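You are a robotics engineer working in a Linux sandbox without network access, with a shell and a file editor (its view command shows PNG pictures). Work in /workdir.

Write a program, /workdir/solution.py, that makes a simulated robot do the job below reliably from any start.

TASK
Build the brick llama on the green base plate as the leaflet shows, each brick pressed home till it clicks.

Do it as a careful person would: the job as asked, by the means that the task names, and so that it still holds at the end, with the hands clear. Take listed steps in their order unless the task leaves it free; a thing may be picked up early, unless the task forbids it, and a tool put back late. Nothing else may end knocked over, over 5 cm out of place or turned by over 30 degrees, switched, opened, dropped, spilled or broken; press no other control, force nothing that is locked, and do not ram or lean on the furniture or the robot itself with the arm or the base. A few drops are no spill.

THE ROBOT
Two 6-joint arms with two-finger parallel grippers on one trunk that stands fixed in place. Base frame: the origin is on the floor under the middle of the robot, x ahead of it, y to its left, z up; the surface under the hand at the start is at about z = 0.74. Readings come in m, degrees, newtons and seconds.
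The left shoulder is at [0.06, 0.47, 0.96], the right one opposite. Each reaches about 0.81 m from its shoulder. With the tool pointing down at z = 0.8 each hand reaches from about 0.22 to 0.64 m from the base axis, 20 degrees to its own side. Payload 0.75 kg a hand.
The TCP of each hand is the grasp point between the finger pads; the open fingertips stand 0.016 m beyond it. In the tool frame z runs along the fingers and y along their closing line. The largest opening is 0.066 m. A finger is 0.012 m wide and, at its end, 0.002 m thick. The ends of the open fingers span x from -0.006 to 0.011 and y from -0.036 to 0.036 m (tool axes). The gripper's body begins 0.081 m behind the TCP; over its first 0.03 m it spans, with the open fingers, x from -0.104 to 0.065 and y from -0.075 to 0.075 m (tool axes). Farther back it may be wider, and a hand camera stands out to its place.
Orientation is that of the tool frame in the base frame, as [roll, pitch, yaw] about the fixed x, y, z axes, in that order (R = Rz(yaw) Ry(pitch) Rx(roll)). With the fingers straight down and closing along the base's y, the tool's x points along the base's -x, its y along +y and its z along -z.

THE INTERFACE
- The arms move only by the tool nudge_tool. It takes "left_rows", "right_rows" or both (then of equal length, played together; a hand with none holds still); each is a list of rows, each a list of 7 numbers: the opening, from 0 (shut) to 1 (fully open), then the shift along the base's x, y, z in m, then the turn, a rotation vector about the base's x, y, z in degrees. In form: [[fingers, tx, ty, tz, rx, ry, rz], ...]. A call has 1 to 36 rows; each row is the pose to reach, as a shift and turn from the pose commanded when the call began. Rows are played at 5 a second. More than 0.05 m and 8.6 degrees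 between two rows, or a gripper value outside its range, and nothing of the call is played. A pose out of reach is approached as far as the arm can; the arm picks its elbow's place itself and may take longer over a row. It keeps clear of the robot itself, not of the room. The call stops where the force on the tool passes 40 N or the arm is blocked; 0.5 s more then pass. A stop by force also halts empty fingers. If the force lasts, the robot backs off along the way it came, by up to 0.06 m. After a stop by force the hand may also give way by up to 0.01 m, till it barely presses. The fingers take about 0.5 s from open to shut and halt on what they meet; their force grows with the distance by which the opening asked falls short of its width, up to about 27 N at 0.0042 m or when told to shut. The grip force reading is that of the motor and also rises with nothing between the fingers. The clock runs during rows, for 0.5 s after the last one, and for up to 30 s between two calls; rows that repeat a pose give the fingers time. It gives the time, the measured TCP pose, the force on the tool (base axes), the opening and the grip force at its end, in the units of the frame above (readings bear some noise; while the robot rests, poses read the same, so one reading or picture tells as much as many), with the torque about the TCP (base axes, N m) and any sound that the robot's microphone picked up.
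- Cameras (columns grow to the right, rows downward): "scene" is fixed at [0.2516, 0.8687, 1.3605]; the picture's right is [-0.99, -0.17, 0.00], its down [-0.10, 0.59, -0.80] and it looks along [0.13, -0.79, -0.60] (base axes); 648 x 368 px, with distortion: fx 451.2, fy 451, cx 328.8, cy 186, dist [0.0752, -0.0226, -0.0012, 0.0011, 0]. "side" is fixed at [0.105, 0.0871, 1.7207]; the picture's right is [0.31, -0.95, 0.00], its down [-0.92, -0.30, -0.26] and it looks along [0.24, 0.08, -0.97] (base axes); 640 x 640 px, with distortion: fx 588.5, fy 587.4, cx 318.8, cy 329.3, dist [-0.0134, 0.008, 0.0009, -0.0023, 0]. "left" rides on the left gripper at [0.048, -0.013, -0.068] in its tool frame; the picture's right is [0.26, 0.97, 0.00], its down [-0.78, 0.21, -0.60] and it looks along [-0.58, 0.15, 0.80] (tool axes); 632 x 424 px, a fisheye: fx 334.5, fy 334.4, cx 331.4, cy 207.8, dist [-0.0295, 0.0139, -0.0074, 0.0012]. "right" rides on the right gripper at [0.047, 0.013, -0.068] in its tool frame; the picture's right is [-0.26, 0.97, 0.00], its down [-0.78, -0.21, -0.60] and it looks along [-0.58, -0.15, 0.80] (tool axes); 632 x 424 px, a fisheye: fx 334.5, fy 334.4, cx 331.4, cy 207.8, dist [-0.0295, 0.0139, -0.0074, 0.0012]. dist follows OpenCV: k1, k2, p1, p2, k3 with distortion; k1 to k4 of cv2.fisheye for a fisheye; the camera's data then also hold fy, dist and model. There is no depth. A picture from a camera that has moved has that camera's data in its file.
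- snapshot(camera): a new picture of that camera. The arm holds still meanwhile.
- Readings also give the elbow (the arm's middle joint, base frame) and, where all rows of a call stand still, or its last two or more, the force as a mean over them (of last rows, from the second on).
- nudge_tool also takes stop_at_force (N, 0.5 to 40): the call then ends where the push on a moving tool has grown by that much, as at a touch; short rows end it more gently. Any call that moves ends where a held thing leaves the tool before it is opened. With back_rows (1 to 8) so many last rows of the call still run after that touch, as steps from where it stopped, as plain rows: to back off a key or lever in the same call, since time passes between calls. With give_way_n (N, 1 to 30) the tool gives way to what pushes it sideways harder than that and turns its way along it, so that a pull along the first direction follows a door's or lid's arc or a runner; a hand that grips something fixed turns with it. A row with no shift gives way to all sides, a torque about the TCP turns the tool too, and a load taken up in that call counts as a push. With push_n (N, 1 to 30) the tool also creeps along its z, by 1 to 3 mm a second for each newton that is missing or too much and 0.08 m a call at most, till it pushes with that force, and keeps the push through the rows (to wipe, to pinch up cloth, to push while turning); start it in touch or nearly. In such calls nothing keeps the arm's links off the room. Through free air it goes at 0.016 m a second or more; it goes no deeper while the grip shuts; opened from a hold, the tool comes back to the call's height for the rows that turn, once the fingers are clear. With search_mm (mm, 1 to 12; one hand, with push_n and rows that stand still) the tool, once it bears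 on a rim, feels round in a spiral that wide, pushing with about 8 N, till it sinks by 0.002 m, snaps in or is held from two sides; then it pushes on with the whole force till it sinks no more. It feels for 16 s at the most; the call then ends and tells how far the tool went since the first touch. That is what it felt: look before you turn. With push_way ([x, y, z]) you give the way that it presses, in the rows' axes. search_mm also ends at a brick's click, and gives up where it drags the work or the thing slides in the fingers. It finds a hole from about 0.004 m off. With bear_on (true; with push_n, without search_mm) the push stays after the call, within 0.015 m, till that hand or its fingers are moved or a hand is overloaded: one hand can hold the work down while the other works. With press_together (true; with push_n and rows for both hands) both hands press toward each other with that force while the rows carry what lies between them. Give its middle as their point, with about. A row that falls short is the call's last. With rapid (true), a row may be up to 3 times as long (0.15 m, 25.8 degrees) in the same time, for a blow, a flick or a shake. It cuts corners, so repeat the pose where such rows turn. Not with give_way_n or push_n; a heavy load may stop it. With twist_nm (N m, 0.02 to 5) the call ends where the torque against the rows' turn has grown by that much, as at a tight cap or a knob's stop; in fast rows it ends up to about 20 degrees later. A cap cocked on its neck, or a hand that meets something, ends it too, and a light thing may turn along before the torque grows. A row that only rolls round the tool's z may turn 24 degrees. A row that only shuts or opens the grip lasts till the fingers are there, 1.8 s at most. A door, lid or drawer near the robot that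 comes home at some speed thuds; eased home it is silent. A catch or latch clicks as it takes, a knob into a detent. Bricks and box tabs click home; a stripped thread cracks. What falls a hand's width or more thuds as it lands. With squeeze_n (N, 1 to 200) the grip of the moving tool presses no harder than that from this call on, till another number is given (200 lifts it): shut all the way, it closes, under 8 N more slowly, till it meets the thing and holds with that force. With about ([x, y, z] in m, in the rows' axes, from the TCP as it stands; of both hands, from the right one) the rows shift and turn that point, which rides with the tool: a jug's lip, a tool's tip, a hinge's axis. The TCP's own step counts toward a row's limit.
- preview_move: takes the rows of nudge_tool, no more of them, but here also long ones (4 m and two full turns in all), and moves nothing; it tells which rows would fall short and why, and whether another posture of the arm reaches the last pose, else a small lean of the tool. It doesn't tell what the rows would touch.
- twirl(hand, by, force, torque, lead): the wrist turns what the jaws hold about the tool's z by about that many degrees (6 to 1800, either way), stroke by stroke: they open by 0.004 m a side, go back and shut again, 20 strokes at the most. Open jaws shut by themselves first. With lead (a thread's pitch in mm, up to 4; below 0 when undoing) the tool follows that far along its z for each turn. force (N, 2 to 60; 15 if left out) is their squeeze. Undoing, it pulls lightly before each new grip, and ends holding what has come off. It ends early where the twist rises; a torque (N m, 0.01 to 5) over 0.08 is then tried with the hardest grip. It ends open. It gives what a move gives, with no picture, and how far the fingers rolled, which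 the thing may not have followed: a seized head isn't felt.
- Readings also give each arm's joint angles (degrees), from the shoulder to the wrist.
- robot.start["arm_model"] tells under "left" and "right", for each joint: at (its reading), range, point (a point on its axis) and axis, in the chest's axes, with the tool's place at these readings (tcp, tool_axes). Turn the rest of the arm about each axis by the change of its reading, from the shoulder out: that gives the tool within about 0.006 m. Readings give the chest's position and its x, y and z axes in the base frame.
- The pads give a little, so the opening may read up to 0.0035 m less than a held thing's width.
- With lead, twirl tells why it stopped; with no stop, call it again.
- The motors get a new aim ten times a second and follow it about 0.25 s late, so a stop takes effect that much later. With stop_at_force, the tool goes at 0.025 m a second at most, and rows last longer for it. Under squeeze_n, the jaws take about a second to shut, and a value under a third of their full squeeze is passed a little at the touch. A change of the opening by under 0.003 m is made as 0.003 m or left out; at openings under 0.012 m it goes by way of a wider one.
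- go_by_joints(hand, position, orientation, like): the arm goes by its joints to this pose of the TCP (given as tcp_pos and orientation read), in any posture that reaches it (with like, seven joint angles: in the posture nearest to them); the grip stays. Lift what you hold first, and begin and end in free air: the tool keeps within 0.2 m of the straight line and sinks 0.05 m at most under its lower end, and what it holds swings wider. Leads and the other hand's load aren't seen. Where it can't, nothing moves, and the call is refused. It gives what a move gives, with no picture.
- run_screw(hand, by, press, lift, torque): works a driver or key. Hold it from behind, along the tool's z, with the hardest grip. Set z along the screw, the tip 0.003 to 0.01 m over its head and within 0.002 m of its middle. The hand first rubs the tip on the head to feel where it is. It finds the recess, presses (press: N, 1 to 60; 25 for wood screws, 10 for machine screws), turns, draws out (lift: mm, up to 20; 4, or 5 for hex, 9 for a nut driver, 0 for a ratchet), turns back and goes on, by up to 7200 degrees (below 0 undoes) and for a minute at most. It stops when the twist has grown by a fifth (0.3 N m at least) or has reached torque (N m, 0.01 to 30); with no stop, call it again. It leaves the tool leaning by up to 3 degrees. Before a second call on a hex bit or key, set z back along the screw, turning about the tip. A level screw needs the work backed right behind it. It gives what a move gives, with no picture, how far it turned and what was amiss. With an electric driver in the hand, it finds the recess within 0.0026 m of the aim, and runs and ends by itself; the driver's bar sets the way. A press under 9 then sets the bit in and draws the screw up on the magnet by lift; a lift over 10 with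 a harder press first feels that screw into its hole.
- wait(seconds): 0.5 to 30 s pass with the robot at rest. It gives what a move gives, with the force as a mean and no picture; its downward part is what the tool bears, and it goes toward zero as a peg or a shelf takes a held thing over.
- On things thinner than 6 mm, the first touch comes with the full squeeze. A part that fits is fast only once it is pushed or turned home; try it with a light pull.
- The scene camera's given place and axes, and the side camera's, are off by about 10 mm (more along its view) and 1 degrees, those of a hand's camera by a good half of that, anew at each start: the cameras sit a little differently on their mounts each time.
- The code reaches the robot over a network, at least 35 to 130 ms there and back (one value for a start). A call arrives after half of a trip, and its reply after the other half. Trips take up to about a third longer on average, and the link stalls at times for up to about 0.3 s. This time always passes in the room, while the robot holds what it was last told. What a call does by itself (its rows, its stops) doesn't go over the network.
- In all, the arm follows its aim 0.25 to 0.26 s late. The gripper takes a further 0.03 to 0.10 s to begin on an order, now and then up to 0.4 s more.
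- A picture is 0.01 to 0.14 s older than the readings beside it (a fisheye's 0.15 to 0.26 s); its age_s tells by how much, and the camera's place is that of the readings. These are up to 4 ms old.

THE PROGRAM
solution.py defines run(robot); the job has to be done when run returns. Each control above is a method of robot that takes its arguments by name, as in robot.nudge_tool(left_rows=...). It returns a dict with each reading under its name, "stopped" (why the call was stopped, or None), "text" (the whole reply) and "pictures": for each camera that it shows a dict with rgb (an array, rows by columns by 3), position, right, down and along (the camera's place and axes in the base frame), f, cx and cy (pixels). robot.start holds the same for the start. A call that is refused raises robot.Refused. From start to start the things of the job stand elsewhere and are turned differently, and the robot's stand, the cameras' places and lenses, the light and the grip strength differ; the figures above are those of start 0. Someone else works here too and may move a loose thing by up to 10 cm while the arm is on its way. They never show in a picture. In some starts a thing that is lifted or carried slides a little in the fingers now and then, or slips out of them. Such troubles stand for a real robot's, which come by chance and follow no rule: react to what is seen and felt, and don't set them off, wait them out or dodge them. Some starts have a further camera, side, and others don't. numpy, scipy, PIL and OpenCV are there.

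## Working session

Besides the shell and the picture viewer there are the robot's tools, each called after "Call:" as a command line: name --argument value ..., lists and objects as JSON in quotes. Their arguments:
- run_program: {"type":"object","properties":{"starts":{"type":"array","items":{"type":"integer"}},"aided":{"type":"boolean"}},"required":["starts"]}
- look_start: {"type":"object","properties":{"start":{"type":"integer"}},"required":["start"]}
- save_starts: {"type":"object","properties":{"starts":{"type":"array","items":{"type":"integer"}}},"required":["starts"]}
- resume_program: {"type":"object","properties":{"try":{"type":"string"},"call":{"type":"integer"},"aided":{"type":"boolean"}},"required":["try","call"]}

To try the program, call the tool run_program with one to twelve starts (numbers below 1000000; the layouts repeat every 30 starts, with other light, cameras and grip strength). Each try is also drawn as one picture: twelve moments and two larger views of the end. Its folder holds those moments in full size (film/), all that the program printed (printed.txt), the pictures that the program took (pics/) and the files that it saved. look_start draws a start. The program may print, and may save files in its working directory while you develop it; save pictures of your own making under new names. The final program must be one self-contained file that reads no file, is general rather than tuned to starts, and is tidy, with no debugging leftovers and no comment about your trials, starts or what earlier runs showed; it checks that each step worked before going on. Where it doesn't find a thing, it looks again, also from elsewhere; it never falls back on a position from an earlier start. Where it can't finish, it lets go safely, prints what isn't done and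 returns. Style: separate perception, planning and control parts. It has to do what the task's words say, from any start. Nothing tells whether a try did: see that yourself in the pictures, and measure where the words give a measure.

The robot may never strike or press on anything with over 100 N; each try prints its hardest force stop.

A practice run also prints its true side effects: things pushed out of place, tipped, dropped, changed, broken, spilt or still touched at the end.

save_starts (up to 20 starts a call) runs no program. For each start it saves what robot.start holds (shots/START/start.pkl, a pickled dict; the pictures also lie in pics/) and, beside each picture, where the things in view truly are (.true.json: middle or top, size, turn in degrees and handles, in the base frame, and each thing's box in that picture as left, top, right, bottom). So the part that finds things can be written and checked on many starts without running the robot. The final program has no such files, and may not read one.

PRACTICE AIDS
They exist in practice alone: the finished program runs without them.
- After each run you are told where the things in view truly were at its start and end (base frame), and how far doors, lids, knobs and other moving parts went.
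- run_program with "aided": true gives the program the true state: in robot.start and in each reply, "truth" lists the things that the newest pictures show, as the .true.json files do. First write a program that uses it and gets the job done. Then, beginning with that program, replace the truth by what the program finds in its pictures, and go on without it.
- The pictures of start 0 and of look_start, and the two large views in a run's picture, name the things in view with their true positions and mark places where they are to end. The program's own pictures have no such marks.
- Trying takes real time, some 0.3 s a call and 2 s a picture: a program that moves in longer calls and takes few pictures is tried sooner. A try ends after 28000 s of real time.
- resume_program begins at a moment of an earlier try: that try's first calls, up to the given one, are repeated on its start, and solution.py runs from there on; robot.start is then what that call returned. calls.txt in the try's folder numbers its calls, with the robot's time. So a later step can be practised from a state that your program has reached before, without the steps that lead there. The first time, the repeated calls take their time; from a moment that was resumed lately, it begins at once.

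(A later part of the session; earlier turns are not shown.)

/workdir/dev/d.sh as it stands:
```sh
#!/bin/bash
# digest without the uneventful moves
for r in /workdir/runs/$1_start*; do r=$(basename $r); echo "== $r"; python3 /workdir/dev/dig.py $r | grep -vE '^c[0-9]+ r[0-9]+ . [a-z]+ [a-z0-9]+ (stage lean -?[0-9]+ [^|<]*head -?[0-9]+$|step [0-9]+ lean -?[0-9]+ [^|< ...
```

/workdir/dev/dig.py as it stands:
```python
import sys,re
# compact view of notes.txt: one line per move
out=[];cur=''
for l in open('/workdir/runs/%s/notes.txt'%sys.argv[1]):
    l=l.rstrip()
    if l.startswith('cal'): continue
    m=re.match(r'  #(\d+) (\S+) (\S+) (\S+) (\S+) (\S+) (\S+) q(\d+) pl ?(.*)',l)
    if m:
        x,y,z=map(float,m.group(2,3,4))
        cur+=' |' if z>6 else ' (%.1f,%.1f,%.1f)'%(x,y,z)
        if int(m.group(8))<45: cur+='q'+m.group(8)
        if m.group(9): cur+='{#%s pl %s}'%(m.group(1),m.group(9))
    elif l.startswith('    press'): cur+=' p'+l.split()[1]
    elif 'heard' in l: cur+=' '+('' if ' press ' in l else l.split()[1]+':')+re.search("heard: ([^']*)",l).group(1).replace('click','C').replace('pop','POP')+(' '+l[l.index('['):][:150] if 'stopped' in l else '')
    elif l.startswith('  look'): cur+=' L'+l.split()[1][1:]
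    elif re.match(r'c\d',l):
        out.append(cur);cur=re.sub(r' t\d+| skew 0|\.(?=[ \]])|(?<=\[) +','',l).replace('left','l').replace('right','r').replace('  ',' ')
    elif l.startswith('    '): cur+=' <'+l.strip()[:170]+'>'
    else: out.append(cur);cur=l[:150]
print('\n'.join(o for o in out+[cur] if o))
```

```bash
cd /workdir; dev/d.sh 036 400
```

```text
== 036_start33
misfit 1.05 leaflet 0.652 missing [] n 14 plate (array([430.88,  65.03, 746.11]), np.float64(90.13139638798502))
c32 r228 l brown 2x2 step 0 lean 8 [328 -47] -> [431 81] head -90
sweep c34 missing ['brown 2x2'] True L2
c47 r319 l brown 2x2 step 0 lean 8 [350 -45] -> [431 81] head -90
INJECT drop brown 2x2 [383.  25. 817.]
Mishap: dropped on purpose.
sweep c58 missing ['brown 2x2'] True L6
c99 r458 r white 2x2 step 2 lean 16 [421 -167] -> [431 16] head 90
INJECT drop white 2x2 [397.  16. 836.]
Mishap: dropped on purpose.
sweep c108 missing ['white 2x2'] True L19 L20
c161 r643 l white 2x6 step 4 lean 8 [458 224] -> [433 48] head -89
INJECT drop white 2x6 [481.  50. 848.]
Mishap: dropped on purpose.
sweep c170 missing ['white 2x6'] True L35 L36 L37
c186 r967 l white 2x6 step 4 lean -8 [455 210] -> [433 48] head 91 | (-0.0,-0.2,3.8) p29 (0.1,-0.2,0.3) p34 (0.0,-0.1,0.4) C p29 (0.1,-0.3,0.5)
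c229 r1068 l white slope step 6 lean 8 [278 98] -> [434 17] head -89 grip:thud
INJECT drop white slope [400.  20. 873.]
Mishap: dropped on purpose.
sweep c238 missing ['white slope'] True L53
c240 r1116 l white slope stage lean 24 [362 -6] -> [335 -66] head 93 <held #55 q0.45 moved -0.8 0.1 -3.0 0.3 7.7 0.3>
sweep c250 missing ['white slope'] True L56
sweep c264 missing ['white slope'] True L59
sweep c266 missing [] True L60 L61 L62 L63 L64 L65 L66 L67 L68 L69
sweep c287 missing [] True L70 L71 L72 L73 L74 L75 L76 L77 L78 L79
sweep c309 missing [] True L80 L81 L82 L83 L84 L85 L86 L87 L88 L89
sweep c331 missing [] True L90 L91 L92 L93 L94 L95 L96 L97 L98 L99
sweep c353 missing [] True L100 L101 L102 L103 L104 L105 L106 L107 L108 L109
sweep c375 missing [] True L110 L111 L112 L113 L114 L115 L116 L117 L118 L119
DONE 6
== 036_start52
misfit 1.43 leaflet 0.656 missing [] n 14 plate (array([437.15,  58.44, 745.75]), np.float64(89.25887583977462))
c50 r308 l brown 2x2 step 1 lean 8 [560 197] -> [436 11] head -91
INJECT drop brown 2x2 [473.  69. 847.]
Mishap: dropped on purpose.
sweep c59 missing ['brown 2x2'] True L7
c61 r344 l brown 2x2 stage lean -24 [512 78] -> [542 -6] head -70 <held #9 q0.62 moved -1.5 -0.5 -1.3 -0.4 1.6 -0.4>
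sweep c71 missing ['brown 2x2'] True L10
sweep c73 missing [] True L11 L12 L13 L14 L15 L16 L17 L18 L19 L20
sweep c93 missing [] True L21 L22 L23 L24 L25 L26 L27 L28 L29 L30
sweep c115 missing [] True L31 L32 L33 L34 L35 L36 L37 L38 L39 L40
sweep c139 missing [] True L41 L42 L43 L44 L45 L46 L47 L48 L49 L50
sweep c159 missing [] True L51 L52 L53 L54 L55 L56 L57 L58 L59 L60
sweep c181 missing [] True L61 L62 L63 L64 L65 L66 L67 L68 L69 L70
sweep c205 missing [] True L71 L72 L73 L74 L75 L76 L77 L78 L79 L80
sweep c225 missing [] True L81 L82 L83 L84 L85 L86 L87 L88 L89 L90
sweep c247 missing [] True L91 L92 L93 L94 L95 L96 L97 L98 L99 L100
sweep c271 missing [] True L101 L102 L103 L104 L105 L106 L107 L108 L109 L110
sweep c291 missing [] True L111 L112 L113 L114 L115 L116 L117 L118 L119 L120
DONE 1
```

```bash
cd /workdir && wc -l src/*.py && cat src/g_plan.py
```

```text
   205 src/a_geometry.py
   242 src/b_kit.py
   258 src/c_fit.py
   230 src/d_detect.py
    92 src/e_calibrate.py
   161 src/f_scene.py
   406 src/g_plan.py
   167 src/h_arm.py
   472 src/i_build.py
  2233 total


# =============================================================================
# Planning
# =============================================================================

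LEAFLET_SLOPE = 60 * DEG
TRUNK_X = 0.165
TIP_HEIGHT = 8.5 * MM
PICK_HOVER = 60 * MM
PLACE_HOVER = 40 * MM
PICK_SLACK = 1 * MM
PRESS_SLACK = 10 * MM
LEANS = np.array([0, 8, -8, 16, -16, 24, -24, 30, -30, 35, -35, 40, -40, 44, 48]) * DEG


class Room:
    """What the hand has to keep off: the trunk, the table, the leaflet, bricks and what stands beside the board."""

    def __init__(self, scene, without=(), built=None, model=True):
        self.scene = scene
        parts = [(thing.kind.shape, thing.place) for thing in scene.loose if thing not in without]
        parts += scene.model(built) if model else []
        self.frames = np.array([inv(place @ pose(shape.box.mean(0))) for shape, place in parts]).reshape(-1, 4, 4)
        self.halves = np.array([np.ptp(shape.box, axis=0) / 2 for shape, _ in parts]).reshape(-1, 1, 3)

    def distance(self, points):
        """How far points are from the nearest brick or the leaflet."""
        beyond = abs(apply(self.frames, points)) - self.halves
        bricks = (norm(np.maximum(beyond, 0)) + np.minimum(beyond.max(-1), 0)).min(0, initial=1)
        leaflet = (points - [self.scene.leaflet_x, 0, BOARD_Z]) @ [-np.sin(LEAFLET_SLOPE), 0, np.cos(LEAFLET_SLOPE)]
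        return np.minimum(bricks, leaflet)

    def clearance(self, kinematics, tool, gap, load=None):
        """The room left around the hand, the forearm and the points of a load, given in the tool frame."""
        local, margins = hand_points(round(gap, 3))
        forearm = np.linspace(kinematics.wrist(tool), kinematics.elbow(kinematics.angles(tool)), 10)
        points, margins = np.r_[apply(tool, local), forearm], np.r_[margins, np.full(10, 0.05)]
        ground = np.where(self.scene.on_board(points, -3 * MM), BOARD_Z, TABLE_Z)
        floor = np.where(margins > 5 * MM, self.scene.height_under(points), ground)
        room = (np.minimum(self.distance(points), points[:, 2] - floor) - margins).min()
        room = min(room, points[:-10, 0].min() - TRUNK_X)
        if load is not None:
            carried = apply(tool, load)
            room = min(room, self.distance(carried).min(), carried[:, 2].min() - BOARD_Z)
        return room

    def opening(self, kinematics, tools, width):
        """The widest of some finger gaps round a brick that keeps the hand clear at these poses, or None."""
        for side, needed in ((10, 6), (7, 4), (5, 2.5), (3.5, 1.5)):
            gap = min(width + 2 * side * MM, FULL_GAP)
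            if all(self.clearance(kinematics, tool, gap) > needed * MM for tool in tools):
                return gap
        return None

    def route(self, kinematics, start, goal, gap, load=None):
        """Joint angles from one tool pose to another, over the lowest of some heights that is clear."""
        def lifted(tool, z):
            high = raised(tool, max(z - tool[2, 3], 0))
            inward = unit((kinematics.shoulder - kinematics.wrist(high)) * [1, 1, 0])
            while kinematics.slack(high) < 0:
                high = shifted(high, 5 * MM * inward)
            return high

        needed = min(22 * MM, *(self.clearance(kinematics, end, gap, load) - 3 * MM for end in (start, goal)))
        best = -np.inf, None
        for z in (0, *np.arange(0.82, 1.04, 0.03)):
            over = [kinematics.angles(lifted(end, z)) for end in (start, goal)]
            legs = [kinematics.line(start, kinematics.tool(over[0])), kinematics.arc(*over),
                    kinematics.line(kinematics.tool(over[1]), goal)]
            rooms = [min(self.clearance(kinematics, kinematics.tool(a), gap, load) for a in leg) for leg in legs]
            room = min(rooms[0] - needed, rooms[1] - 22 * MM, rooms[2] - needed)
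            if room > best[0] + 1 * MM:
                best = room, np.r_[legs[0], legs[0][-1:], legs[1], legs[1][-1:], legs[2]]
            if room > 0:
                break
        return best[1]


@dataclass(eq=False)
class Grasp:
    """The tool's pose in a brick's frame."""

    tool: np.ndarray
    width: float
    lean: float
    skew: float

    def held(self, tool, place):
        """The pose in the tool frame of a brick that lay at a place, once the pads have centred it between them."""
        miss = difference(tool, place @ self.tool) * [1, 0, 1, 0, 1, 0]
        return pose(miss[:3], miss[3:]) @ inv(self.tool)


def grasp_at(point, heading, lean, width, skew=0.0):
    """A grasp with the lower corner of the fingertips at the height of the point, and the pads centred over it."""
    axes = tool_axes(heading + skew, lean)
    tip = point + 4.5 * MM * (abs(np.sin(lean)) * UP + axes[:, 2] * [1, 1, 0])
    return Grasp(pose(tip - axes @ FINGERTIP, axes), width, lean, skew)


@lru_cache
def grasps_of(shape, held_at=0.0, widest=33 * MM):
    """The grasps of an upright brick, that many studs along its length from its middle."""
    point = np.array([held_at * PITCH, 0, TIP_HEIGHT])
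    quarters = (0, 2) if held_at else range(4)
    ways = [(quarter * np.pi / 2, 2 * shape.half[1 - quarter % 2]) for quarter in quarters]
    return [grasp_at(point, heading, lean, width) for heading, width in ways for lean in LEANS if width < widest]


def lifting_grasps(shape):
    """The grasps that are good for carrying an upright brick."""
    places = [-0.3] if shape.form == "slope" else [0, -1.5, 1.5] if shape.half[0] > 2 * PITCH else [0]
    return [grasp for held_at in places for grasp in grasps_of(shape, held_at, 50 * MM)]


def fetching_grasps(shape):
    """Grasps askew or near an end, which only serve to fetch a brick from the limit of the reach."""
    grasps = []
    for quarter in (0, 2) if shape.form == "slope" else range(4):
        along, across = shape.half[quarter % 2], shape.half[1 - quarter % 2]
        spare = 0 if shape.form in ("slope", "round") else max(along - 14 * MM, 0)
        skews = np.array([-45, -30, -15, 15, 30] if shape.form == "round" else [-20, -10, 0, 10, 20]) * DEG
        for skew, lean in grid(skews, LEANS[abs(LEANS) > 20 * DEG]) if across < 25 * MM else ():
            point = rot((0, 0, quarter * np.pi / 2))[:, 0] * -spare * np.sign(lean) + TIP_HEIGHT * UP
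            point[0] -= 0.3 * PITCH * (shape.form == "slope")
            width = 2 * across if shape.form == "round" else 2 * across / np.cos(skew) + 20 * MM * abs(np.tan(skew))
            grasps.append(grasp_at(point, quarter * np.pi / 2, lean, width, skew))
    return grasps


def turnovers(brick):
    """Ways to roll a fallen brick toward upright between the fingers, as (grasp, its turn when it is let go)."""
    shape, axes = brick.kind.shape, brick.place[:3, :3]
    tilt = tilt_of(brick.place)
    lines = [unit(np.cross(axes[:, 2], UP))] if tilt < 160 * DEG else [axes[:, 0], axes[:, 1]]
    point = np.r_[brick.middle[:2], max(brick.middle[2] - 5 * MM, BOARD_Z + 3 * MM)]
    for line in lines:
        width = np.ptp(shape.corners @ axes.T @ line)
        for sign, lean, roll in grid([1, -1], LEANS[abs(LEANS) > 20 * DEG], np.array([66, 78]) * DEG):
            heading = np.arctan2(sign * line[1], sign * line[0]) - np.pi / 2
            grasp = grasp_at(point, heading, lean, width)
            turn = tool_axes(heading, lean - roll * np.sign(lean)) @ grasp.tool[:3, :3].T @ axes
            if width < 50 * MM and tilt_of(turn) < tilt - 60 * DEG:
                yield replace(grasp, tool=inv(brick.place) @ grasp.tool), turn


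def backed(tool, distance):
    return tool @ pose(-distance * UP)


def strain(kinematics, tools, least):
    """The cost of working near the end of the reach; infinite with less than the least slack."""
    slack = kinematics.slack(tools)
    return np.where(slack < least, np.inf, (np.maximum(least + 30 * MM - slack, 0) / (20 * MM)) ** 2)


def lean_cost(grasp, pressing):
    return (grasp.lean / ((14 if pressing else 32) * DEG)) ** 2


def promising(costs, count=300):
    """Indices of finite costs from the least upward, skipping more and more of them."""
    order = np.argsort(costs, None)[:np.isfinite(costs).sum()]
    ranks = np.unique(np.geomspace(1, len(order), count).astype(int)) - 1 if len(order) else []
    return zip(*np.unravel_index(order[ranks], costs.shape))


@dataclass(eq=False)
class Move:
    """One hand takes a brick from a place to a goal: onto the llama as a step, or elsewhere on the board.

    Without a loose brick, the hand carries the plate by the brick of the step.
    """

    side: str
    brick: Thing
    place: np.ndarray
    grasp: Grasp
    goal: np.ndarray
    step: Step = None
    cost: float = 0.0


class Planner:
    """Chooses what to do next from what is known of the scene."""

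    def __init__(self, scene, arms):
        self.scene, self.arms = scene, arms
        self.site = None
        self.failures = []

    def wariness(self, side, tool):
        """A cost for doing again what has just failed."""
        return 3 * sum(side == other and norm(difference(tool, failed) / np.repeat([0.02, 0.3], 3)) < 1
                       for other, failed in self.failures)

    def can_pick(self, side, room, tool, width):
        kinematics, poses = self.arms[side], [tool, backed(tool, 15 * MM), backed(tool, PICK_HOVER)]
        return (all(kinematics.reaches(p, PICK_SLACK) for p in (*poses, raised(tool, PLACE_HOVER)))
                and room.opening(kinematics, poses, width) is not None)

    def can_place(self, side, room, tool, width, slack):
        kinematics, poses = self.arms[side], [tool, raised(tool, 12 * MM), raised(tool, PLACE_HOVER)]
        return all(kinematics.reaches(p, slack) for p in poses) and room.opening(kinematics, poses, width) is not None

    def effort(self, side, tool, slack):
        kinematics = self.arms[side]
        return float(strain(kinematics, tool, slack)) + 0.4 * (kinematics.angles(tool)[5] / (120 * DEG)) ** 2

    def ways_to_press(self, step, plate, leeway=2.5):
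        """The hands and grasps that could press the brick of a step home, as (cost, side, grasp)."""
        stand = copy.copy(self.scene)
        stand.plate = plate
        room = Room(stand, without=stand.loose, built=LLAMA[:LLAMA.index(step)])
        ways = []
        for side in self.arms:
            for grasp in grasps_of(step.kind.shape, step.held_at):
                tool = plate @ step.place @ grasp.tool
                if abs(grasp.lean) < 33 * DEG and self.can_place(side, room, tool, grasp.width, PRESS_SLACK):
                    cost = self.effort(side, tool, PRESS_SLACK) + lean_cost(grasp, True) + self.wariness(side, tool)
                    ways.append((cost, side, grasp))
        least = min((way[0] for way in ways), default=0)
        return [way for way in ways if way[0] < least + leeway]

    def ways_to_pick(self, brick, room, options, turns=None):
        """Of options (cost, side, grasp), the moves that can pick the brick up, the cheapest first."""
        moves = []
        for cost, side, grasp in options:
            for turn in turns or brick.kind.shape.alike():
                tool = brick.place @ turn @ grasp.tool
                if self.arms[side].slack(tool) > PICK_SLACK:
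                    total = cost + self.effort(side, tool, PICK_SLACK) + self.wariness(side, tool)
                    moves.append(Move(side, brick, brick.place @ turn, grasp, None, cost=total))
        return (move for move in sorted(moves, key=lambda move: move.cost)
                if self.can_pick(move.side, room, move.place @ move.grasp.tool, move.grasp.width))

    def ways_to_lift(self, brick, room):
        """The moves that can lift a brick in any way, those with a good grasp first."""
        for grasps in (lifting_grasps, fetching_grasps):
            options = [(lean_cost(grasp, False) + grasp.width / 0.05 + norm(apply(grasp.tool, FINGERTIP)[:2]) / 0.02, side, grasp)
                       for grasp in grasps(brick.kind.shape) for side in self.arms]
            found = False
            for move in self.ways_to_pick(brick, room, options, brick.kind.shape.alike()[:1]):
                found = True
                yield move
            if found:
                return

    def spots(self, shape, room, reserved):
        """Poses on the board with free room around a brick, and the cost of each."""
        points = grid(np.arange(0.26, 0.58, 0.015), np.arange(-0.3, 0.45, 0.015), [BOARD_Z])
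        poses = flat_poses(np.concatenate([np.c_[points, np.full(len(points), yaw)] for yaw in np.arange(12) * np.pi / 6]))
        poses = poses[self.scene.on_board(apply(poses, shape.box), 12 * MM).all(1)]
        edge = apply(poses, box_skin([*np.c_[-shape.half, shape.half], (5 * MM, 5 * MM)], 17 * MM)[::2])
        free = room.distance(edge.reshape(-1, 3)).reshape(len(poses), -1).min(1)
        if reserved is not None:
            free = np.minimum(free, (abs(apply(inv(reserved), edge)[..., :2]) - PLATE.shape.half).max(-1).min(1))
        return poses[free > 16 * MM], np.maximum(45 * MM - free[free > 16 * MM], 0) / (15 * MM)

    def stage(self, brick, step, lifts):
        """A move that lays a brick on a free spot from which, in its turn, one hand can press it home."""
        room, later_room = Room(self.scene, [brick]), self.room_at(step, [brick])
        poses, costs = self.spots(brick.kind.shape, room, None if step is LLAMA[0] else self.site)
        presses = self.ways_to_press(step, later_room.scene.plate, leeway=2.5)
        if not (lifts and presses and len(poses)):
            return None
        costs += norm(poses[:, :3, 3] - brick.middle) / 0.3
        costs += np.min([cost + strain(self.arms[side], poses @ turn @ grasp.tool, PICK_SLACK + 8 * MM)
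                         for cost, side, grasp in presses for turn in brick.kind.shape.alike()], 0)
        totals = np.array([costs + lift.cost + strain(self.arms[lift.side], poses @ lift.grasp.tool, PICK_SLACK + 3 * MM)
                           for lift in lifts])
        for k, n in promising(totals):
            lift, goal = lifts[k], poses[n]
            if (self.can_place(lift.side, room, goal @ lift.grasp.tool, lift.grasp.width, PICK_SLACK)
                    and any(self.ways_to_pick(Thing(brick.kind, goal), later_room, presses))):
                return replace(lift, goal=goal)
        return None

    def free_goal(self, side, grasp, shape, rest, near, without=()):
        """The nearest free pose on the board, in the attitude rest, at which a hand can let a brick go."""
        room = Room(self.scene, without)
        poses, costs = self.spots(shape, room, self.site)
        poses = poses @ rest
        costs += norm(poses[:, :3, 3] - near) / 0.1 + strain(self.arms[side], poses @ grasp.tool, PICK_SLACK + 3 * MM)
        return next((poses[n] for n in promising(costs)
                     if self.can_place(side, room, poses[n] @ grasp.tool, grasp.width, PICK_SLACK)), None)

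    def turn_over(self, brick):
        """A move that stands a fallen brick up, or rolls it from its studs onto its side."""
        shape, room = brick.kind.shape, Room(self.scene, [brick])
        options = [(self.effort(side, brick.place @ grasp.tool, PICK_SLACK) + lean_cost(grasp, False) + 8 * tilt_of(turn)
                    + self.wariness(side, brick.place @ grasp.tool), side, grasp, turn)
                   for grasp, turn in turnovers(brick) for side in self.arms]
        for cost, side, grasp, turn in sorted(options, key=lambda option: option[0]):
            if cost < np.inf and self.can_pick(side, room, brick.place @ grasp.tool, grasp.width):
                goal = self.free_goal(side, grasp, shape, shape.resting(turn), brick.middle, [brick])
                if goal is not None:
                    return Move(side, brick, brick.place, grasp, goal)
        return None

    def room_at(self, step, without):
        """The room as it will be when a step's turn has come."""
        later = copy.copy(self.scene)
        later.built = LLAMA[:LLAMA.index(step)]
        later.plate = self.site if self.site is not None and later.built else later.plate
        return Room(later, without)

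    def awkwardness(self, plates):
        """For a stack of plate poses, the cost of the hardest step that is left."""
        return np.max([np.min([lean_cost(grasp, True) + strain(arm, plates @ raised(step.place, 0.02) @ grasp.tool, PRESS_SLACK)
                               for arm in self.arms.values() for grasp in grasps_of(step.kind.shape, step.held_at)
                               if abs(grasp.lean) < 20 * DEG], 0) for step in self.scene.to_do], 0)

    def in_the_way(self, plates, brick):
        points = apply(brick.place, brick.kind.shape.filling) - plates[:, None, :3, 3]
        return (abs(points @ plates[:, :3, :2]) - PLATE.shape.half).max(-1).min(-1) < 16 * MM

    def choose_site(self):
        """A pose for the plate where building is easy and few bricks lie."""
        plates = flat_poses(grid(np.arange(0.28, 0.52, 0.015), np.arange(-0.2, 0.4, 0.015), [BOARD_Z], np.arange(24) * np.pi / 12))
        plates = plates[self.scene.on_board(apply(plates, PLATE.shape.box), 10 * MM).all(1)]
        centre = np.mean([brick.middle for brick in self.scene.loose], 0)
        costs = 3 * self.awkwardness(plates) + sum(self.in_the_way(plates, brick) for brick in self.scene.loose)
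        costs += norm(plates[:, :3, 3] - centre) / 0.15
        room = Room(self.scene, self.scene.loose, model=False)
        return next((plates[n] for n in promising(costs) if self.carry_plate(plates[n], room)), None)

    def carry_plate(self, site, room):
        """A move that takes the plate to the site by one of its top bricks."""
        built = self.scene.built or LLAMA[:1]
        tops = [s for s in built if not any(o.layer > s.layer and abs(o.middle - s.middle) < 2 for o in built)]
        for step in sorted(tops, key=lambda s: abs(s.middle - 5)):
            around = Room(self.scene, built=[other for other in built if other is not step])
            place = self.scene.plate @ step.place
            options = [(lean_cost(grasp, False) + self.effort(side, place @ grasp.tool, PICK_SLACK), side, grasp)
                       for side in self.arms for grasp in grasps_of(step.kind.shape, step.held_at)]
            for cost, side, grasp in sorted(options, key=lambda option: option[0]):
                if (cost < np.inf and self.can_place(side, room, site @ step.place @ grasp.tool, grasp.width, PICK_SLACK)
                        and self.can_pick(side, around, place @ grasp.tool, grasp.width)):
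                    return Move(side, None, place, grasp, site @ step.place, step)
        return None

    def assignment(self):
        """A loose brick for each step that is left, as far as there are any; the best known and nearest first."""
        counts, chosen = Counter(step.kind for step in self.scene.to_do), {}
        for kind, count in counts.items():
            bricks = sorted((t for t in self.scene.loose if t.kind == kind), key=lambda t: -t.evidence * t.view)[:count]
            bricks.sort(key=lambda t: min(norm(t.middle - arm.shoulder) for arm in self.arms.values()))
            chosen.update(zip((step for step in self.scene.to_do if step.kind == kind), bricks))
        return {step: chosen[step] for step in self.scene.to_do if step in chosen}

    def put_aside(self, step, bricks, unblock=True):
        """A move that stages the brick of a step or, first, a brick that is in the hand's way there."""
        brick = bricks[step]
        lifts = self.ways_to_lift(brick, Room(self.scene, [brick]))
        move = self.stage(brick, step, list(islice(lifts, 12)))
        if move or not unblock:
            return move
        for lift in islice(self.ways_to_lift(brick, Room(self.scene, bricks.values())), 6):
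            for other in bricks:
                alone = Room(self.scene, [t for t in self.scene.loose if t is not bricks[other]])
                if other is not step and not self.can_pick(lift.side, alone, lift.place @ lift.grasp.tool, lift.grasp.width):
                    move = self.put_aside(other, bricks, unblock=False)
                    if move:
                        return move
        return None

    def build_step(self, step, bricks):
        presses = self.ways_to_press(step, self.scene.plate)
        for brick in sorted((b for b in bricks.values() if b.kind == step.kind), key=lambda b: b is not bricks[step]):
            for move in self.ways_to_pick(brick, Room(self.scene, [brick]), presses):
                return replace(move, step=step, goal=self.scene.plate @ step.place)
        return self.put_aside(step, bricks)

    def face_plate(self):
        """Turns the llama's nose to the handier end of the bare plate."""
        plates = self.scene.plate @ np.array(PLATE.shape.alike())
        first = [min((way[0] for way in self.ways_to_press(LLAMA[0], plate)), default=50) for plate in plates]
        self.scene.plate = plates[np.argmin(3 * np.minimum(self.awkwardness(plates), 2) + first)]

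    def moves(self):
        """The moves that are called for, the most urgent first; None stands for one that cannot be made."""
        scene, bricks = self.scene, self.assignment()
        yield from (self.turn_over(brick) for brick in bricks.values() if not brick.upright)
        yield from (self.put_aside(step, bricks) for step in bricks if scene.lies_on_model(bricks[step]))
        if not scene.built:
            self.face_plate()
        if self.awkwardness(scene.plate[None])[0] < (2 if len(scene.built) < 2 else 4):
            self.site = None
        elif self.site is None:
            self.site = self.choose_site()
        for step in list(bricks)[1:]:
            used = [bricks[earlier] for earlier in bricks if LLAMA.index(earlier) <= LLAMA.index(step)]
            if not any(self.ways_to_lift(bricks[step], self.room_at(step, used))):
                yield self.put_aside(step, bricks)
        if self.site is not None and scene.built:
            in_the_way = [step for step in bricks if self.in_the_way(self.site[None], bricks[step])[0]]
            yield from (self.put_aside(step, bricks) for step in in_the_way)
            if not in_the_way:
                yield self.carry_plate(self.site, Room(scene, model=False))
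        if scene.to_do[0] in bricks:
            yield self.build_step(scene.to_do[0], bricks)

    def next_move(self):
        return next(filter(None, self.moves()), None)
```

```bash
cd /workdir && cat src/i_build.py
```

```text
# Spots on the table from which each hand's camera surveys it, with the heading of the hand in degrees.
SURVEY = {"right": [(0.36, -0.14, -30), (0.52, -0.14, -30), (0.44, -0.10, 30), (0.32, -0.02, 0)],
          "left": [(0.32, 0.08, 0), (0.37, 0.12, -30), (0.52, 0.18, -30), (0.48, 0.20, 30), (0.32, 0.30, 0),
                   (0.36, 0.38, 30)]}
PARKING = {"left": pose((0.30, 0.47, 1.0), tool_axes(0, 0)), "right": pose((0.30, -0.47, 1.0), tool_axes(0, 0))}


@dataclass(eq=False)
class Load:
    """The brick between the fingers: its kind, its pose in the tool frame, its grasp, and all that rides with it."""

    kind: Kind
    place: np.ndarray
    grasp: Grasp
    parts: list

    @property
    def width(self):
        return self.grasp.width

    def hides(self, picture, tool):
        """A picture from that tool pose with the brick counted as in the way."""
        return picture.behind([hull_planes(apply(tool @ self.place, self.kind.shape.box))])

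    def points(self):
        return np.concatenate([apply(self.place @ place, box_skin(shape.box[[0, -1]].T, 17 * MM))
                               for shape, place in self.parts])


class Builder:
    """Carries out the planner's moves, checking each by sight and feel."""

    def __init__(self, robot):
        self.ear = Ear()
        self.arms = {side: Arm(robot, side, self.ear) for side in SURVEY}
        self.scene = Scene()
        self.planner = Planner(self.scene, {side: arm.kinematics for side, arm in self.arms.items()})
        self.arm = None
        self.load = None
        self.trouble_spot = None
        self.surveyed = False
        self.sweeps = 0
        self.unfound = []

    # ----- Getting about -----

    def travel(self, goal):
        arm, load = self.arm, self.load
        room = Room(self.scene, model=load is None or len(load.parts) == 1)
        gap = load.width if load else max(arm.gap, arm.opening)
        arm.follow(room.route(arm.kinematics, arm.tool, goal, gap, load and load.points()))

    def park(self, side):
        self.arm = self.arms[side]
        if norm((self.arm.tool - PARKING[side])[:3, 3]) > 0.03:
            self.travel(PARKING[side])

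    def use(self, side):
        """Makes one arm the working one, with the other out of its way."""
        if self.arm is not self.arms[side]:
            self.park("left" if side == "right" else "right")
            self.arm = self.arms[side]

    # ----- Looking -----

    def viewpoint(self, side, spot, heading):
        """A clear pose within reach from which the camera looks down on a spot, or None."""
        arm, room = self.arms[side], Room(self.scene)
        past_load = 0.55 * np.sign(arm.nominal[1, 3]) * bool(self.load)
        for distance, turn, lean in grid([0.22, 0.29], np.array([0, -25, 25, -50, 50]) * DEG, np.arange(-15, 31, 5) * DEG):
            sight = arm.nominal[:3, 3] + arm.nominal[:3, :3] @ unit(np.array([past_load, -0.28, 1])) * distance
            axes = tool_axes(heading + turn, lean)
            tool = pose(spot - axes @ sight, axes)
            if arm.kinematics.reaches(tool, 15 * MM) and room.clearance(arm.kinematics, tool, FULL_GAP) > 25 * MM:
                return tool
        return None

    def look(self):
        """A picture of the working hand's camera, with the held brick counted as in the way."""
        picture = self.arm.look()
        return self.load.hides(picture, self.arm.tool) if self.load else picture

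    def look_at(self, spot, heading):
        """A picture of a spot from above, by the working hand if it can get there; None if no hand can."""
        for side in sorted(self.arms, key=lambda side: side != self.arm.side)[:1 if self.load else 2]:
            tool = self.viewpoint(side, spot, heading)
            if tool is not None:
                self.use(side)
                self.arm.opening = 0 if self.load else FULL_GAP
                self.travel(tool)
                return self.look()
        return None

    def survey_with(self, side):
        """Takes one hand's survey pictures, finds its camera's mount from the fingers in them, and calibrates it."""
        self.use(side)
        arm, taken = self.arm, []
        for number, (x, y, heading) in enumerate(SURVEY[side]):
            tool = self.viewpoint(side, np.array([x, y, BOARD_Z]), heading * DEG)
            if tool is not None:
                arm.opening = FULL_GAP * (0.8 if number % 2 else 1)
                self.travel(raised(tool, 8 * MM))
                arm.land(tool, 8 * MM * UP)
                taken.append((arm.snapshot(), arm.angles, arm.gap))
        arm.eye.mount = fit_mount([(data, gap) for data, _, gap in taken], arm.nominal)[0]
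        shots = [Shot(arm.eye, angles, arm.picture(data, angles, gap)) for data, angles, gap in taken]
        for shot in shots:
            shot.things = find_things(shot.picture, KINDS + [PLATE], shot.picture.eye[:3, 3] + [0.07, 0, 0], 0.22)
        calibrate(shots)
        return shots

    def survey(self):
        """Calibrates both arms and their cameras, and maps the table."""
        scene = self.scene
        scene.heights[:] = BOARD_Z + 0.04
        shots = [shot for side in SURVEY for shot in self.survey_with(side)]
        self.misfit = calibrate(shots)
        scene.map_table([shot.picture for shot in shots])
        plates = [(thing, shot) for shot in shots for thing in shot.things if thing.kind == PLATE and scene.plausible(thing)]
        plates.sort(key=lambda entry: -entry[0].evidence)
        if plates:
            scene.locate_plate([shot.picture for _, shot in plates[:3]], [plates[0][0].place])
        for shot in shots:
            picture = scene.masked(shot.picture)
            scene.learn(picture, [refined(picture, fitted(picture, t.kind, t.place)) for t in shot.things if t.kind != PLATE])
        self.surveyed = True
        return shots

    def sweep(self, done):
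        """Looks the table over, from the spot of the last trouble outward and each time from elsewhere, till done."""
        scene, self.sweeps = self.scene, self.sweeps + 1
        spots = list(grid([0.32, 0.49], [-0.15, 0.02, 0.19, 0.36], [BOARD_Z]))
        if self.trouble_spot is not None:
            first = np.r_[self.trouble_spot[:2], BOARD_Z]
            spots = [first, first] + sorted(spots, key=lambda spot: norm(spot - first))
        for number, spot in enumerate(spots):
            picture = self.look_at(spot, (0, 40, -40)[(number + self.sweeps - 1) % 3] * DEG)
            if picture is not None:
                if scene.plate is None or not scene.plate_seen:
                    scene.search_plate(picture)
                scene.look_over(picture, spot, 0.17, scene.missing())
            if done():
                return

    def search(self):
        """Looks for the plate and for bricks that are not known, unless that has just been in vain."""
        scene = self.scene
        missing = scene.missing()
        if not scene.plate_seen or set(missing) - set(self.unfound) or scene.to_do[0].kind not in [t.kind for t in scene.loose]:
            self.sweep(lambda: scene.plate_seen and not scene.missing())
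            self.unfound = scene.missing()
        if not scene.plate_seen:
            raise Mishap("the plate is not to be seen")

    def find_plate(self, picture):
        """Finds the plate about where it was, or gives it up as moved."""
        if not self.scene.locate_plate([picture], [self.scene.plate]):
            self.scene.plate_seen = False
            self.scene.search_plate(picture)
            raise Mishap("the plate is not where it was")

    # ----- Taking and laying down -----

    def seize(self, tool, width, room):
        """Brings the open fingers along their length to a tool pose and shuts them on something of that width."""
        arm = self.arm
        arm.opening = room.opening(arm.kinematics, [tool, backed(tool, 15 * MM)], width) or width + 7 * MM
        for _ in range(3):
            arm.land(tool, -12 * MM * tool[:3, 2])
            error = difference(tool, arm.tool)[:3]
            if error[2] < -5 * MM:
                break
            if norm(error) < 2.5 * MM:
                return arm.grip(0, rows=5)
        raise Mishap("the fingers do not get round the brick")

    def pick(self, move):
        """Picks the loose brick up; tells whether it was still where the move takes it to be."""
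        arm, scene, kind = self.arm, self.scene, move.brick.kind
        arm.opening = min(move.grasp.width + 20 * MM, FULL_GAP)
        self.travel(backed(move.place @ move.grasp.tool, PICK_HOVER))
        picture = arm.look()
        seen = scene.look_over(picture, move.place[:3, 3], 0.06 + kind.shape.half[0], [] if move.brick.upright else [kind])
        for brick in seen:
            place = kind.shape.turned_like(brick.place, move.place)
            if brick.kind == kind and norm(difference(move.place, place) / np.repeat([8 * MM, 10 * DEG], 3)) < 1:
                break
        else:
            scene.loose = [thing for thing in scene.loose if thing is not move.brick] + [t for t in seen if t not in scene.loose]
            scene.look_over(picture, move.place[:3, 3], 0.16)
            return False
        scene.loose = [thing for thing in scene.loose if not thing.overlaps(brick)]
        self.seize(place @ move.grasp.tool, move.grasp.width, Room(scene))
        self.load = Load(kind, move.grasp.held(arm.tool, place), move.grasp, [(kind.shape, np.eye(4))])
        self.check_grip()
        arm.straight(raised(arm.tool, PLACE_HOVER))
        return True

    def holds(self):
        load = self.load
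        least = load.grasp.width - (12 if load.grasp.skew and load.kind.form != "round" else 5) * MM
        return least < self.arm.gap < load.grasp.width + 3 * MM

    def check_grip(self):
        if not self.holds():
            raise Mishap(f"the {self.load.kind} is not in the fingers")

    def see_load(self):
        """Takes a picture, finds the held brick in it, and gives the picture with that brick in the way."""
        arm, load = self.arm, self.load
        self.check_grip()
        picture = arm.look()
        fit = fit_held(picture, load.kind, arm.tool, arm.tool @ load.place)
        if fit.quality() > 0.25:
            load.place = inv(arm.tool) @ fit.place
        return load.hides(picture, arm.tool)

    def holding(self, place):
        """The tool pose that puts the held brick at that place."""
        return place @ inv(self.load.place)

    def loosen(self, room):
        arm, width = self.arm, self.load.width
        arm.grip(room.opening(arm.kinematics, [arm.tool], width) or width + 7 * MM)

    def release(self, room):
        self.loosen(room)
        self.load = None
        self.arm.straight(raised(self.arm.tool, PLACE_HOVER))

    def put_down(self, goal):
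        """Lays the held brick on the board; where it has slipped too far to come level, it is let go askew."""
        arm, scene, load = self.arm, self.scene, self.load
        self.travel(raised(self.holding(goal), PLACE_HOVER))
        picture = self.look() if load.grasp.skew else self.see_load()
        scene.look_over(picture, goal[:3, 3], 0.08)
        if any(thing.gap_to(apply(goal, load.kind.shape.filling)).min() < 12 * MM for thing in scene.loose):
            raise Mishap("something lies where the brick was to go")
        tool = self.holding(goal)
        if not self.planner.can_place(arm.side, Room(scene), tool, load.width, PICK_SLACK):
            tool = goal @ load.grasp.tool
        lowest = apply(tool @ load.place, load.kind.shape.solid)[:, 2].min()
        arm.land(raised(tool, BOARD_Z + 0.5 * MM - lowest), 10 * MM * UP, touching=True)
        self.release(Room(scene))
        self.trouble_spot = goal[:3, 3]
        if tilt_of(goal) < 1 * DEG:
            scene.loose.append(Thing(load.kind, goal, evidence=60, view=0.6))

    def lay_aside(self):
        """Lays the held brick on the nearest free spot."""
        arm, load = self.arm, self.load
        shape = load.kind.shape
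        rest = np.eye(4) if tilt_of(arm.tool @ load.place) < 35 * DEG else shape.resting((arm.tool @ load.place)[:3, :3])
        goal = self.planner.free_goal(arm.side, load.grasp, shape, rest, arm.tool[:3, 3])
        if goal is None:
            raise Mishap("there is no free spot for the brick")
        self.put_down(goal)

    def lower_load(self):
        """Lowers the load where it is, as far as there is room, and lets it go."""
        arm, scene, load = self.arm, self.scene, self.load
        room, tool, points = Room(scene, model=len(load.parts) == 1), arm.tool, load.points()
        while room.clearance(arm.kinematics, tool, arm.gap, points) > 1 * MM:
            tool = raised(tool, -1 * MM)
        with suppress(Mishap):
            arm.straight(tool)
        if len(load.parts) > 1:
            scene.plate = arm.tool @ load.place @ load.parts[0][1]
        self.release(room)

    def carry_plate(self, move):
        arm, scene, step = self.arm, self.scene, move.step
        arm.opening = min(move.grasp.width + 20 * MM, FULL_GAP)
        self.travel(backed(move.place @ move.grasp.tool, PICK_HOVER))
        self.find_plate(arm.look())
        others = [other for other in scene.built if other is not step]
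        self.seize(scene.plate @ step.place @ move.grasp.tool, move.grasp.width, Room(scene, built=others))
        parts = [(shape, inv(step.place) @ place) for shape, place in model_parts(scene.built)]
        self.load = Load(step.kind, move.grasp.held(arm.tool, scene.plate @ step.place), move.grasp, parts)
        scene.plate_seen = False
        self.check_grip()
        arm.straight(raised(arm.tool, PLACE_HOVER))
        self.travel(raised(self.holding(move.goal), PLACE_HOVER))
        self.see_load()
        arm.land(self.holding(move.goal), 10 * MM * UP, touching=True)
        scene.plate = move.goal @ inv(step.place)
        self.make_fast(step)
        self.release(Room(scene, built=others))
        self.find_plate(arm.look())

    # ----- Building -----

    def view_seat(self, seat):
        """Holds the brick over its seat, but so far aside that the camera sees the llama, and finds the llama."""
        arm, load, scene = self.arm, self.load, self.scene
        room, outline = Room(scene), model_outline(scene.built)
        hover = self.holding(raised(seat, PLACE_HOVER))

        def sight(tool):
            seen = load.hides(arm.foresee(tool), tool).visible(outline, scene.plate)
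            return (seen.kinds == EDGE).sum() + 0.2 * len(seen.points) - norm((tool - hover)[:3, 3]) / MM

        shifts = grid([0, -0.025, -0.05], [0, -0.035, 0.035], [0]) @ rot((0, 0, yaw_of(hover))).T
        tools = [tool for tool in (shifted(hover, shift) for shift in shifts) if arm.kinematics.reaches(tool, 2 * MM)
                 and room.clearance(arm.kinematics, tool, load.width, load.points()) > 10 * MM]
        self.travel(max(tools, key=sight, default=hover))
        self.find_plate(self.see_load())

    def misalignment(self, step):
        """Looks at the held brick and the llama; gives how far the brick is beside its seat, and how far above it."""
        picture = self.see_load()
        if not self.scene.track_plate(picture):
            self.find_plate(picture)
        feet = step.kind.shape.studs * [1, 1, 0]
        errors = apply(inv(self.scene.plate @ step.place) @ self.arm.tool @ self.load.place, feet) - feet
        return norm(errors[:, :2]).max(), errors[:, 2].mean()

    def all_fast(self, step):
        """Whether the step's brick and all before it have clicked, and none has popped open since."""
        return self.ear.fast >= len({*self.scene.built, step})

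    def press_home(self, step):
        """Presses the held brick down, harder while it is on the studs but silent; tells whether it has sunk."""
        arm, plate = self.arm, self.scene.plate
        point = apply(plate @ step.place, (step.held_at * PITCH, 0, 0))
        for tries, force in enumerate(np.arange(8 + 2.6 * step.studs, 36, 5)):
            slant = step.slant * DEG * (1.5 if self.ear.fast < len(self.scene.built) else 1)
            arm.press(force * plate[:3, :3] @ rot((0, slant, 0)) @ -UP, point)
            aside, height = self.misalignment(step)
            sunk = height < 1.5 * MM and aside < 2 * MM
            astray = height > 3 * MM and (aside > 0.45 * MM or tries > 0 and step.studs < 8)
            if (height < 2 * MM and self.all_fast(step)) or astray or arm.force[2] > 29:
                break
        arm.relax()
        return sunk or self.all_fast(step)

    def make_fast(self, step):
        """Presses till all joints have clicked and stay shut when the fingers open; tells whether the brick is on."""
        for _ in range(3):
            if (step not in self.scene.built or not self.all_fast(step)) and not self.press_home(step):
                return False
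            self.loosen(Room(self.scene, built=[other for other in self.scene.built if other is not step]))
            if self.all_fast(step):
                return True
            self.arm.grip(0, rows=5)
        return self.ear.clicks > 0

    def seated(self, step, height):
        """The tool pose that holds the brick that high over its seat."""
        kinematics, tool = self.arm.kinematics, self.holding(self.scene.plate @ step.place)
        if (Room(self.scene).clearance(kinematics, tool, self.load.width + 4 * MM) < 0.3 * MM
                or not all(kinematics.reaches(raised(tool, h), 2 * MM) for h in (0, PLACE_HOVER))):
            raise Mishap(f"the {step.kind} cannot be brought to its seat as it is held")
        return raised(tool, height)

    def set_on(self, step):
        """Sets the held brick on its studs, again and again till it sits true, and presses it home."""
        arm, scene = self.arm, self.scene
        beside = [other for other in scene.built if other.layer == step.layer and abs(other.middle - step.middle) < 2.6]
        away = sum(np.sign(step.middle - other.middle) for other in beside) * 1.5 * MM * scene.plate[:3, 0]
        bias = np.zeros(3)
        for attempt in range(15):
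            if attempt % 5 == 0:
                self.view_seat(scene.plate @ step.place)
                arm.straight(shifted(self.seated(step, 30 * MM), 2 * away))
                arm.land(shifted(self.seated(step, 9 * MM), 1.5 * away), 9 * MM * UP + away)
                self.misalignment(step)
            goal = self.seated(step, 2.5 * MM)
            arm.land(shifted(goal, -bias), 9 * MM * UP + away, touching=True)
            bias += 0.4 * (arm.tool - goal)[:3, 3] * [1, 1, 0]
            aside, height = self.misalignment(step)
            if height > STUD_HEIGHT + 0.7 * MM:
                bias += 0.5 * MM * UP
            if (aside < 1 * MM or height < 2.5 * MM) and self.make_fast(step):
                return
            if attempt % 5 == 4:
                arm.straight(raised(arm.tool, PLACE_HOVER))
        raise Mishap(f"the {step.kind} does not click")

    def attach(self, step):
        """Adds the held brick to the llama."""
        scene, ear = self.scene, self.ear
        self.trouble_spot = (scene.plate @ step.place)[:3, 3]
        ear.clicks, ear.fast = 0, min(ear.fast, len(scene.built))
        try:
            self.set_on(step)
        except Mishap:
            if not self.all_fast(step):
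                raise
        room = Room(scene)
        scene.built.append(step)
        self.release(room)

    def carry_out(self, move):
        self.use(move.side)
        self.trouble_spot = move.place[:3, 3]
        if move.brick is None:
            self.carry_plate(move)
        elif self.pick(move):
            self.attach(move.step) if move.step else self.put_down(move.goal)

    def recover(self):
        """Gets the working hand free and empty after a mishap."""
        arm, scene = self.arm, self.scene
        if self.load and not self.holds():
            self.trouble_spot, self.load = arm.tool[:3, 3], None
        if self.load is None:
            arm.grip(max(arm.opening, arm.gap + 6 * MM))
        if Room(scene).clearance(arm.kinematics, arm.tool, arm.gap, self.load and self.load.points()) < 25 * MM:
            arm.straight(raised(arm.tool, PLACE_HOVER))
        if self.load and len(self.load.parts) > 1:
            self.lower_load()
        elif self.load:
            if not scene.plate_seen:
                self.sweep(lambda: scene.plate_seen)
            self.lay_aside()

    def inspect(self):
        """Looks at the finished llama from two sides, and takes steps back whose bricks are not on it."""
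        scene = self.scene
        pictures = [self.look_at(raised(scene.plate, 0.07)[:3, 3], heading * DEG) for heading in (-40, 40)]
        absent = [set(scene.absent(picture)) for picture in pictures if picture is not None]
        while absent and all(scene.built[-1] in steps for steps in absent):
            print(f"The {scene.built.pop().kind} is not on the llama.")
            self.ear.fast = len(scene.built)

    def build(self):
        troubled, move = False, None
        for _ in range(120):
            try:
                if troubled:
                    self.recover()
                troubled, move = False, None
                if not self.surveyed:
                    self.survey()
                if not self.scene.to_do:
                    self.inspect()
                if not self.scene.to_do:
                    return
                self.search()
                move = self.planner.next_move()
                if move is None:
                    self.sweep(lambda: False)
                else:
                    self.carry_out(move)
            except Mishap as mishap:
                print(f"Mishap: {mishap}.")
                if move and not troubled:
                    self.planner.failures.append((move.side, move.place @ move.grasp.tool))
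                troubled = True
            if self.sweeps > 12:
                return

    def withdraw(self):
        """Lays down what may still be held and takes both hands away from the work."""
        for way_to_let_go in (self.recover, self.lower_load):
            with suppress(Mishap):
                if self.load:
                    way_to_let_go()
        for side in 2 * sorted(self.arms, key=lambda side: side != self.arm.side):
            with suppress(Mishap):
                self.park(side)


def run(robot):
    builder = Builder(robot)
    builder.build()
    builder.withdraw()
    left = builder.scene.to_do
    print("Not built: " + ", ".join(str(step.kind) for step in left) if left else "The llama is built.")
```

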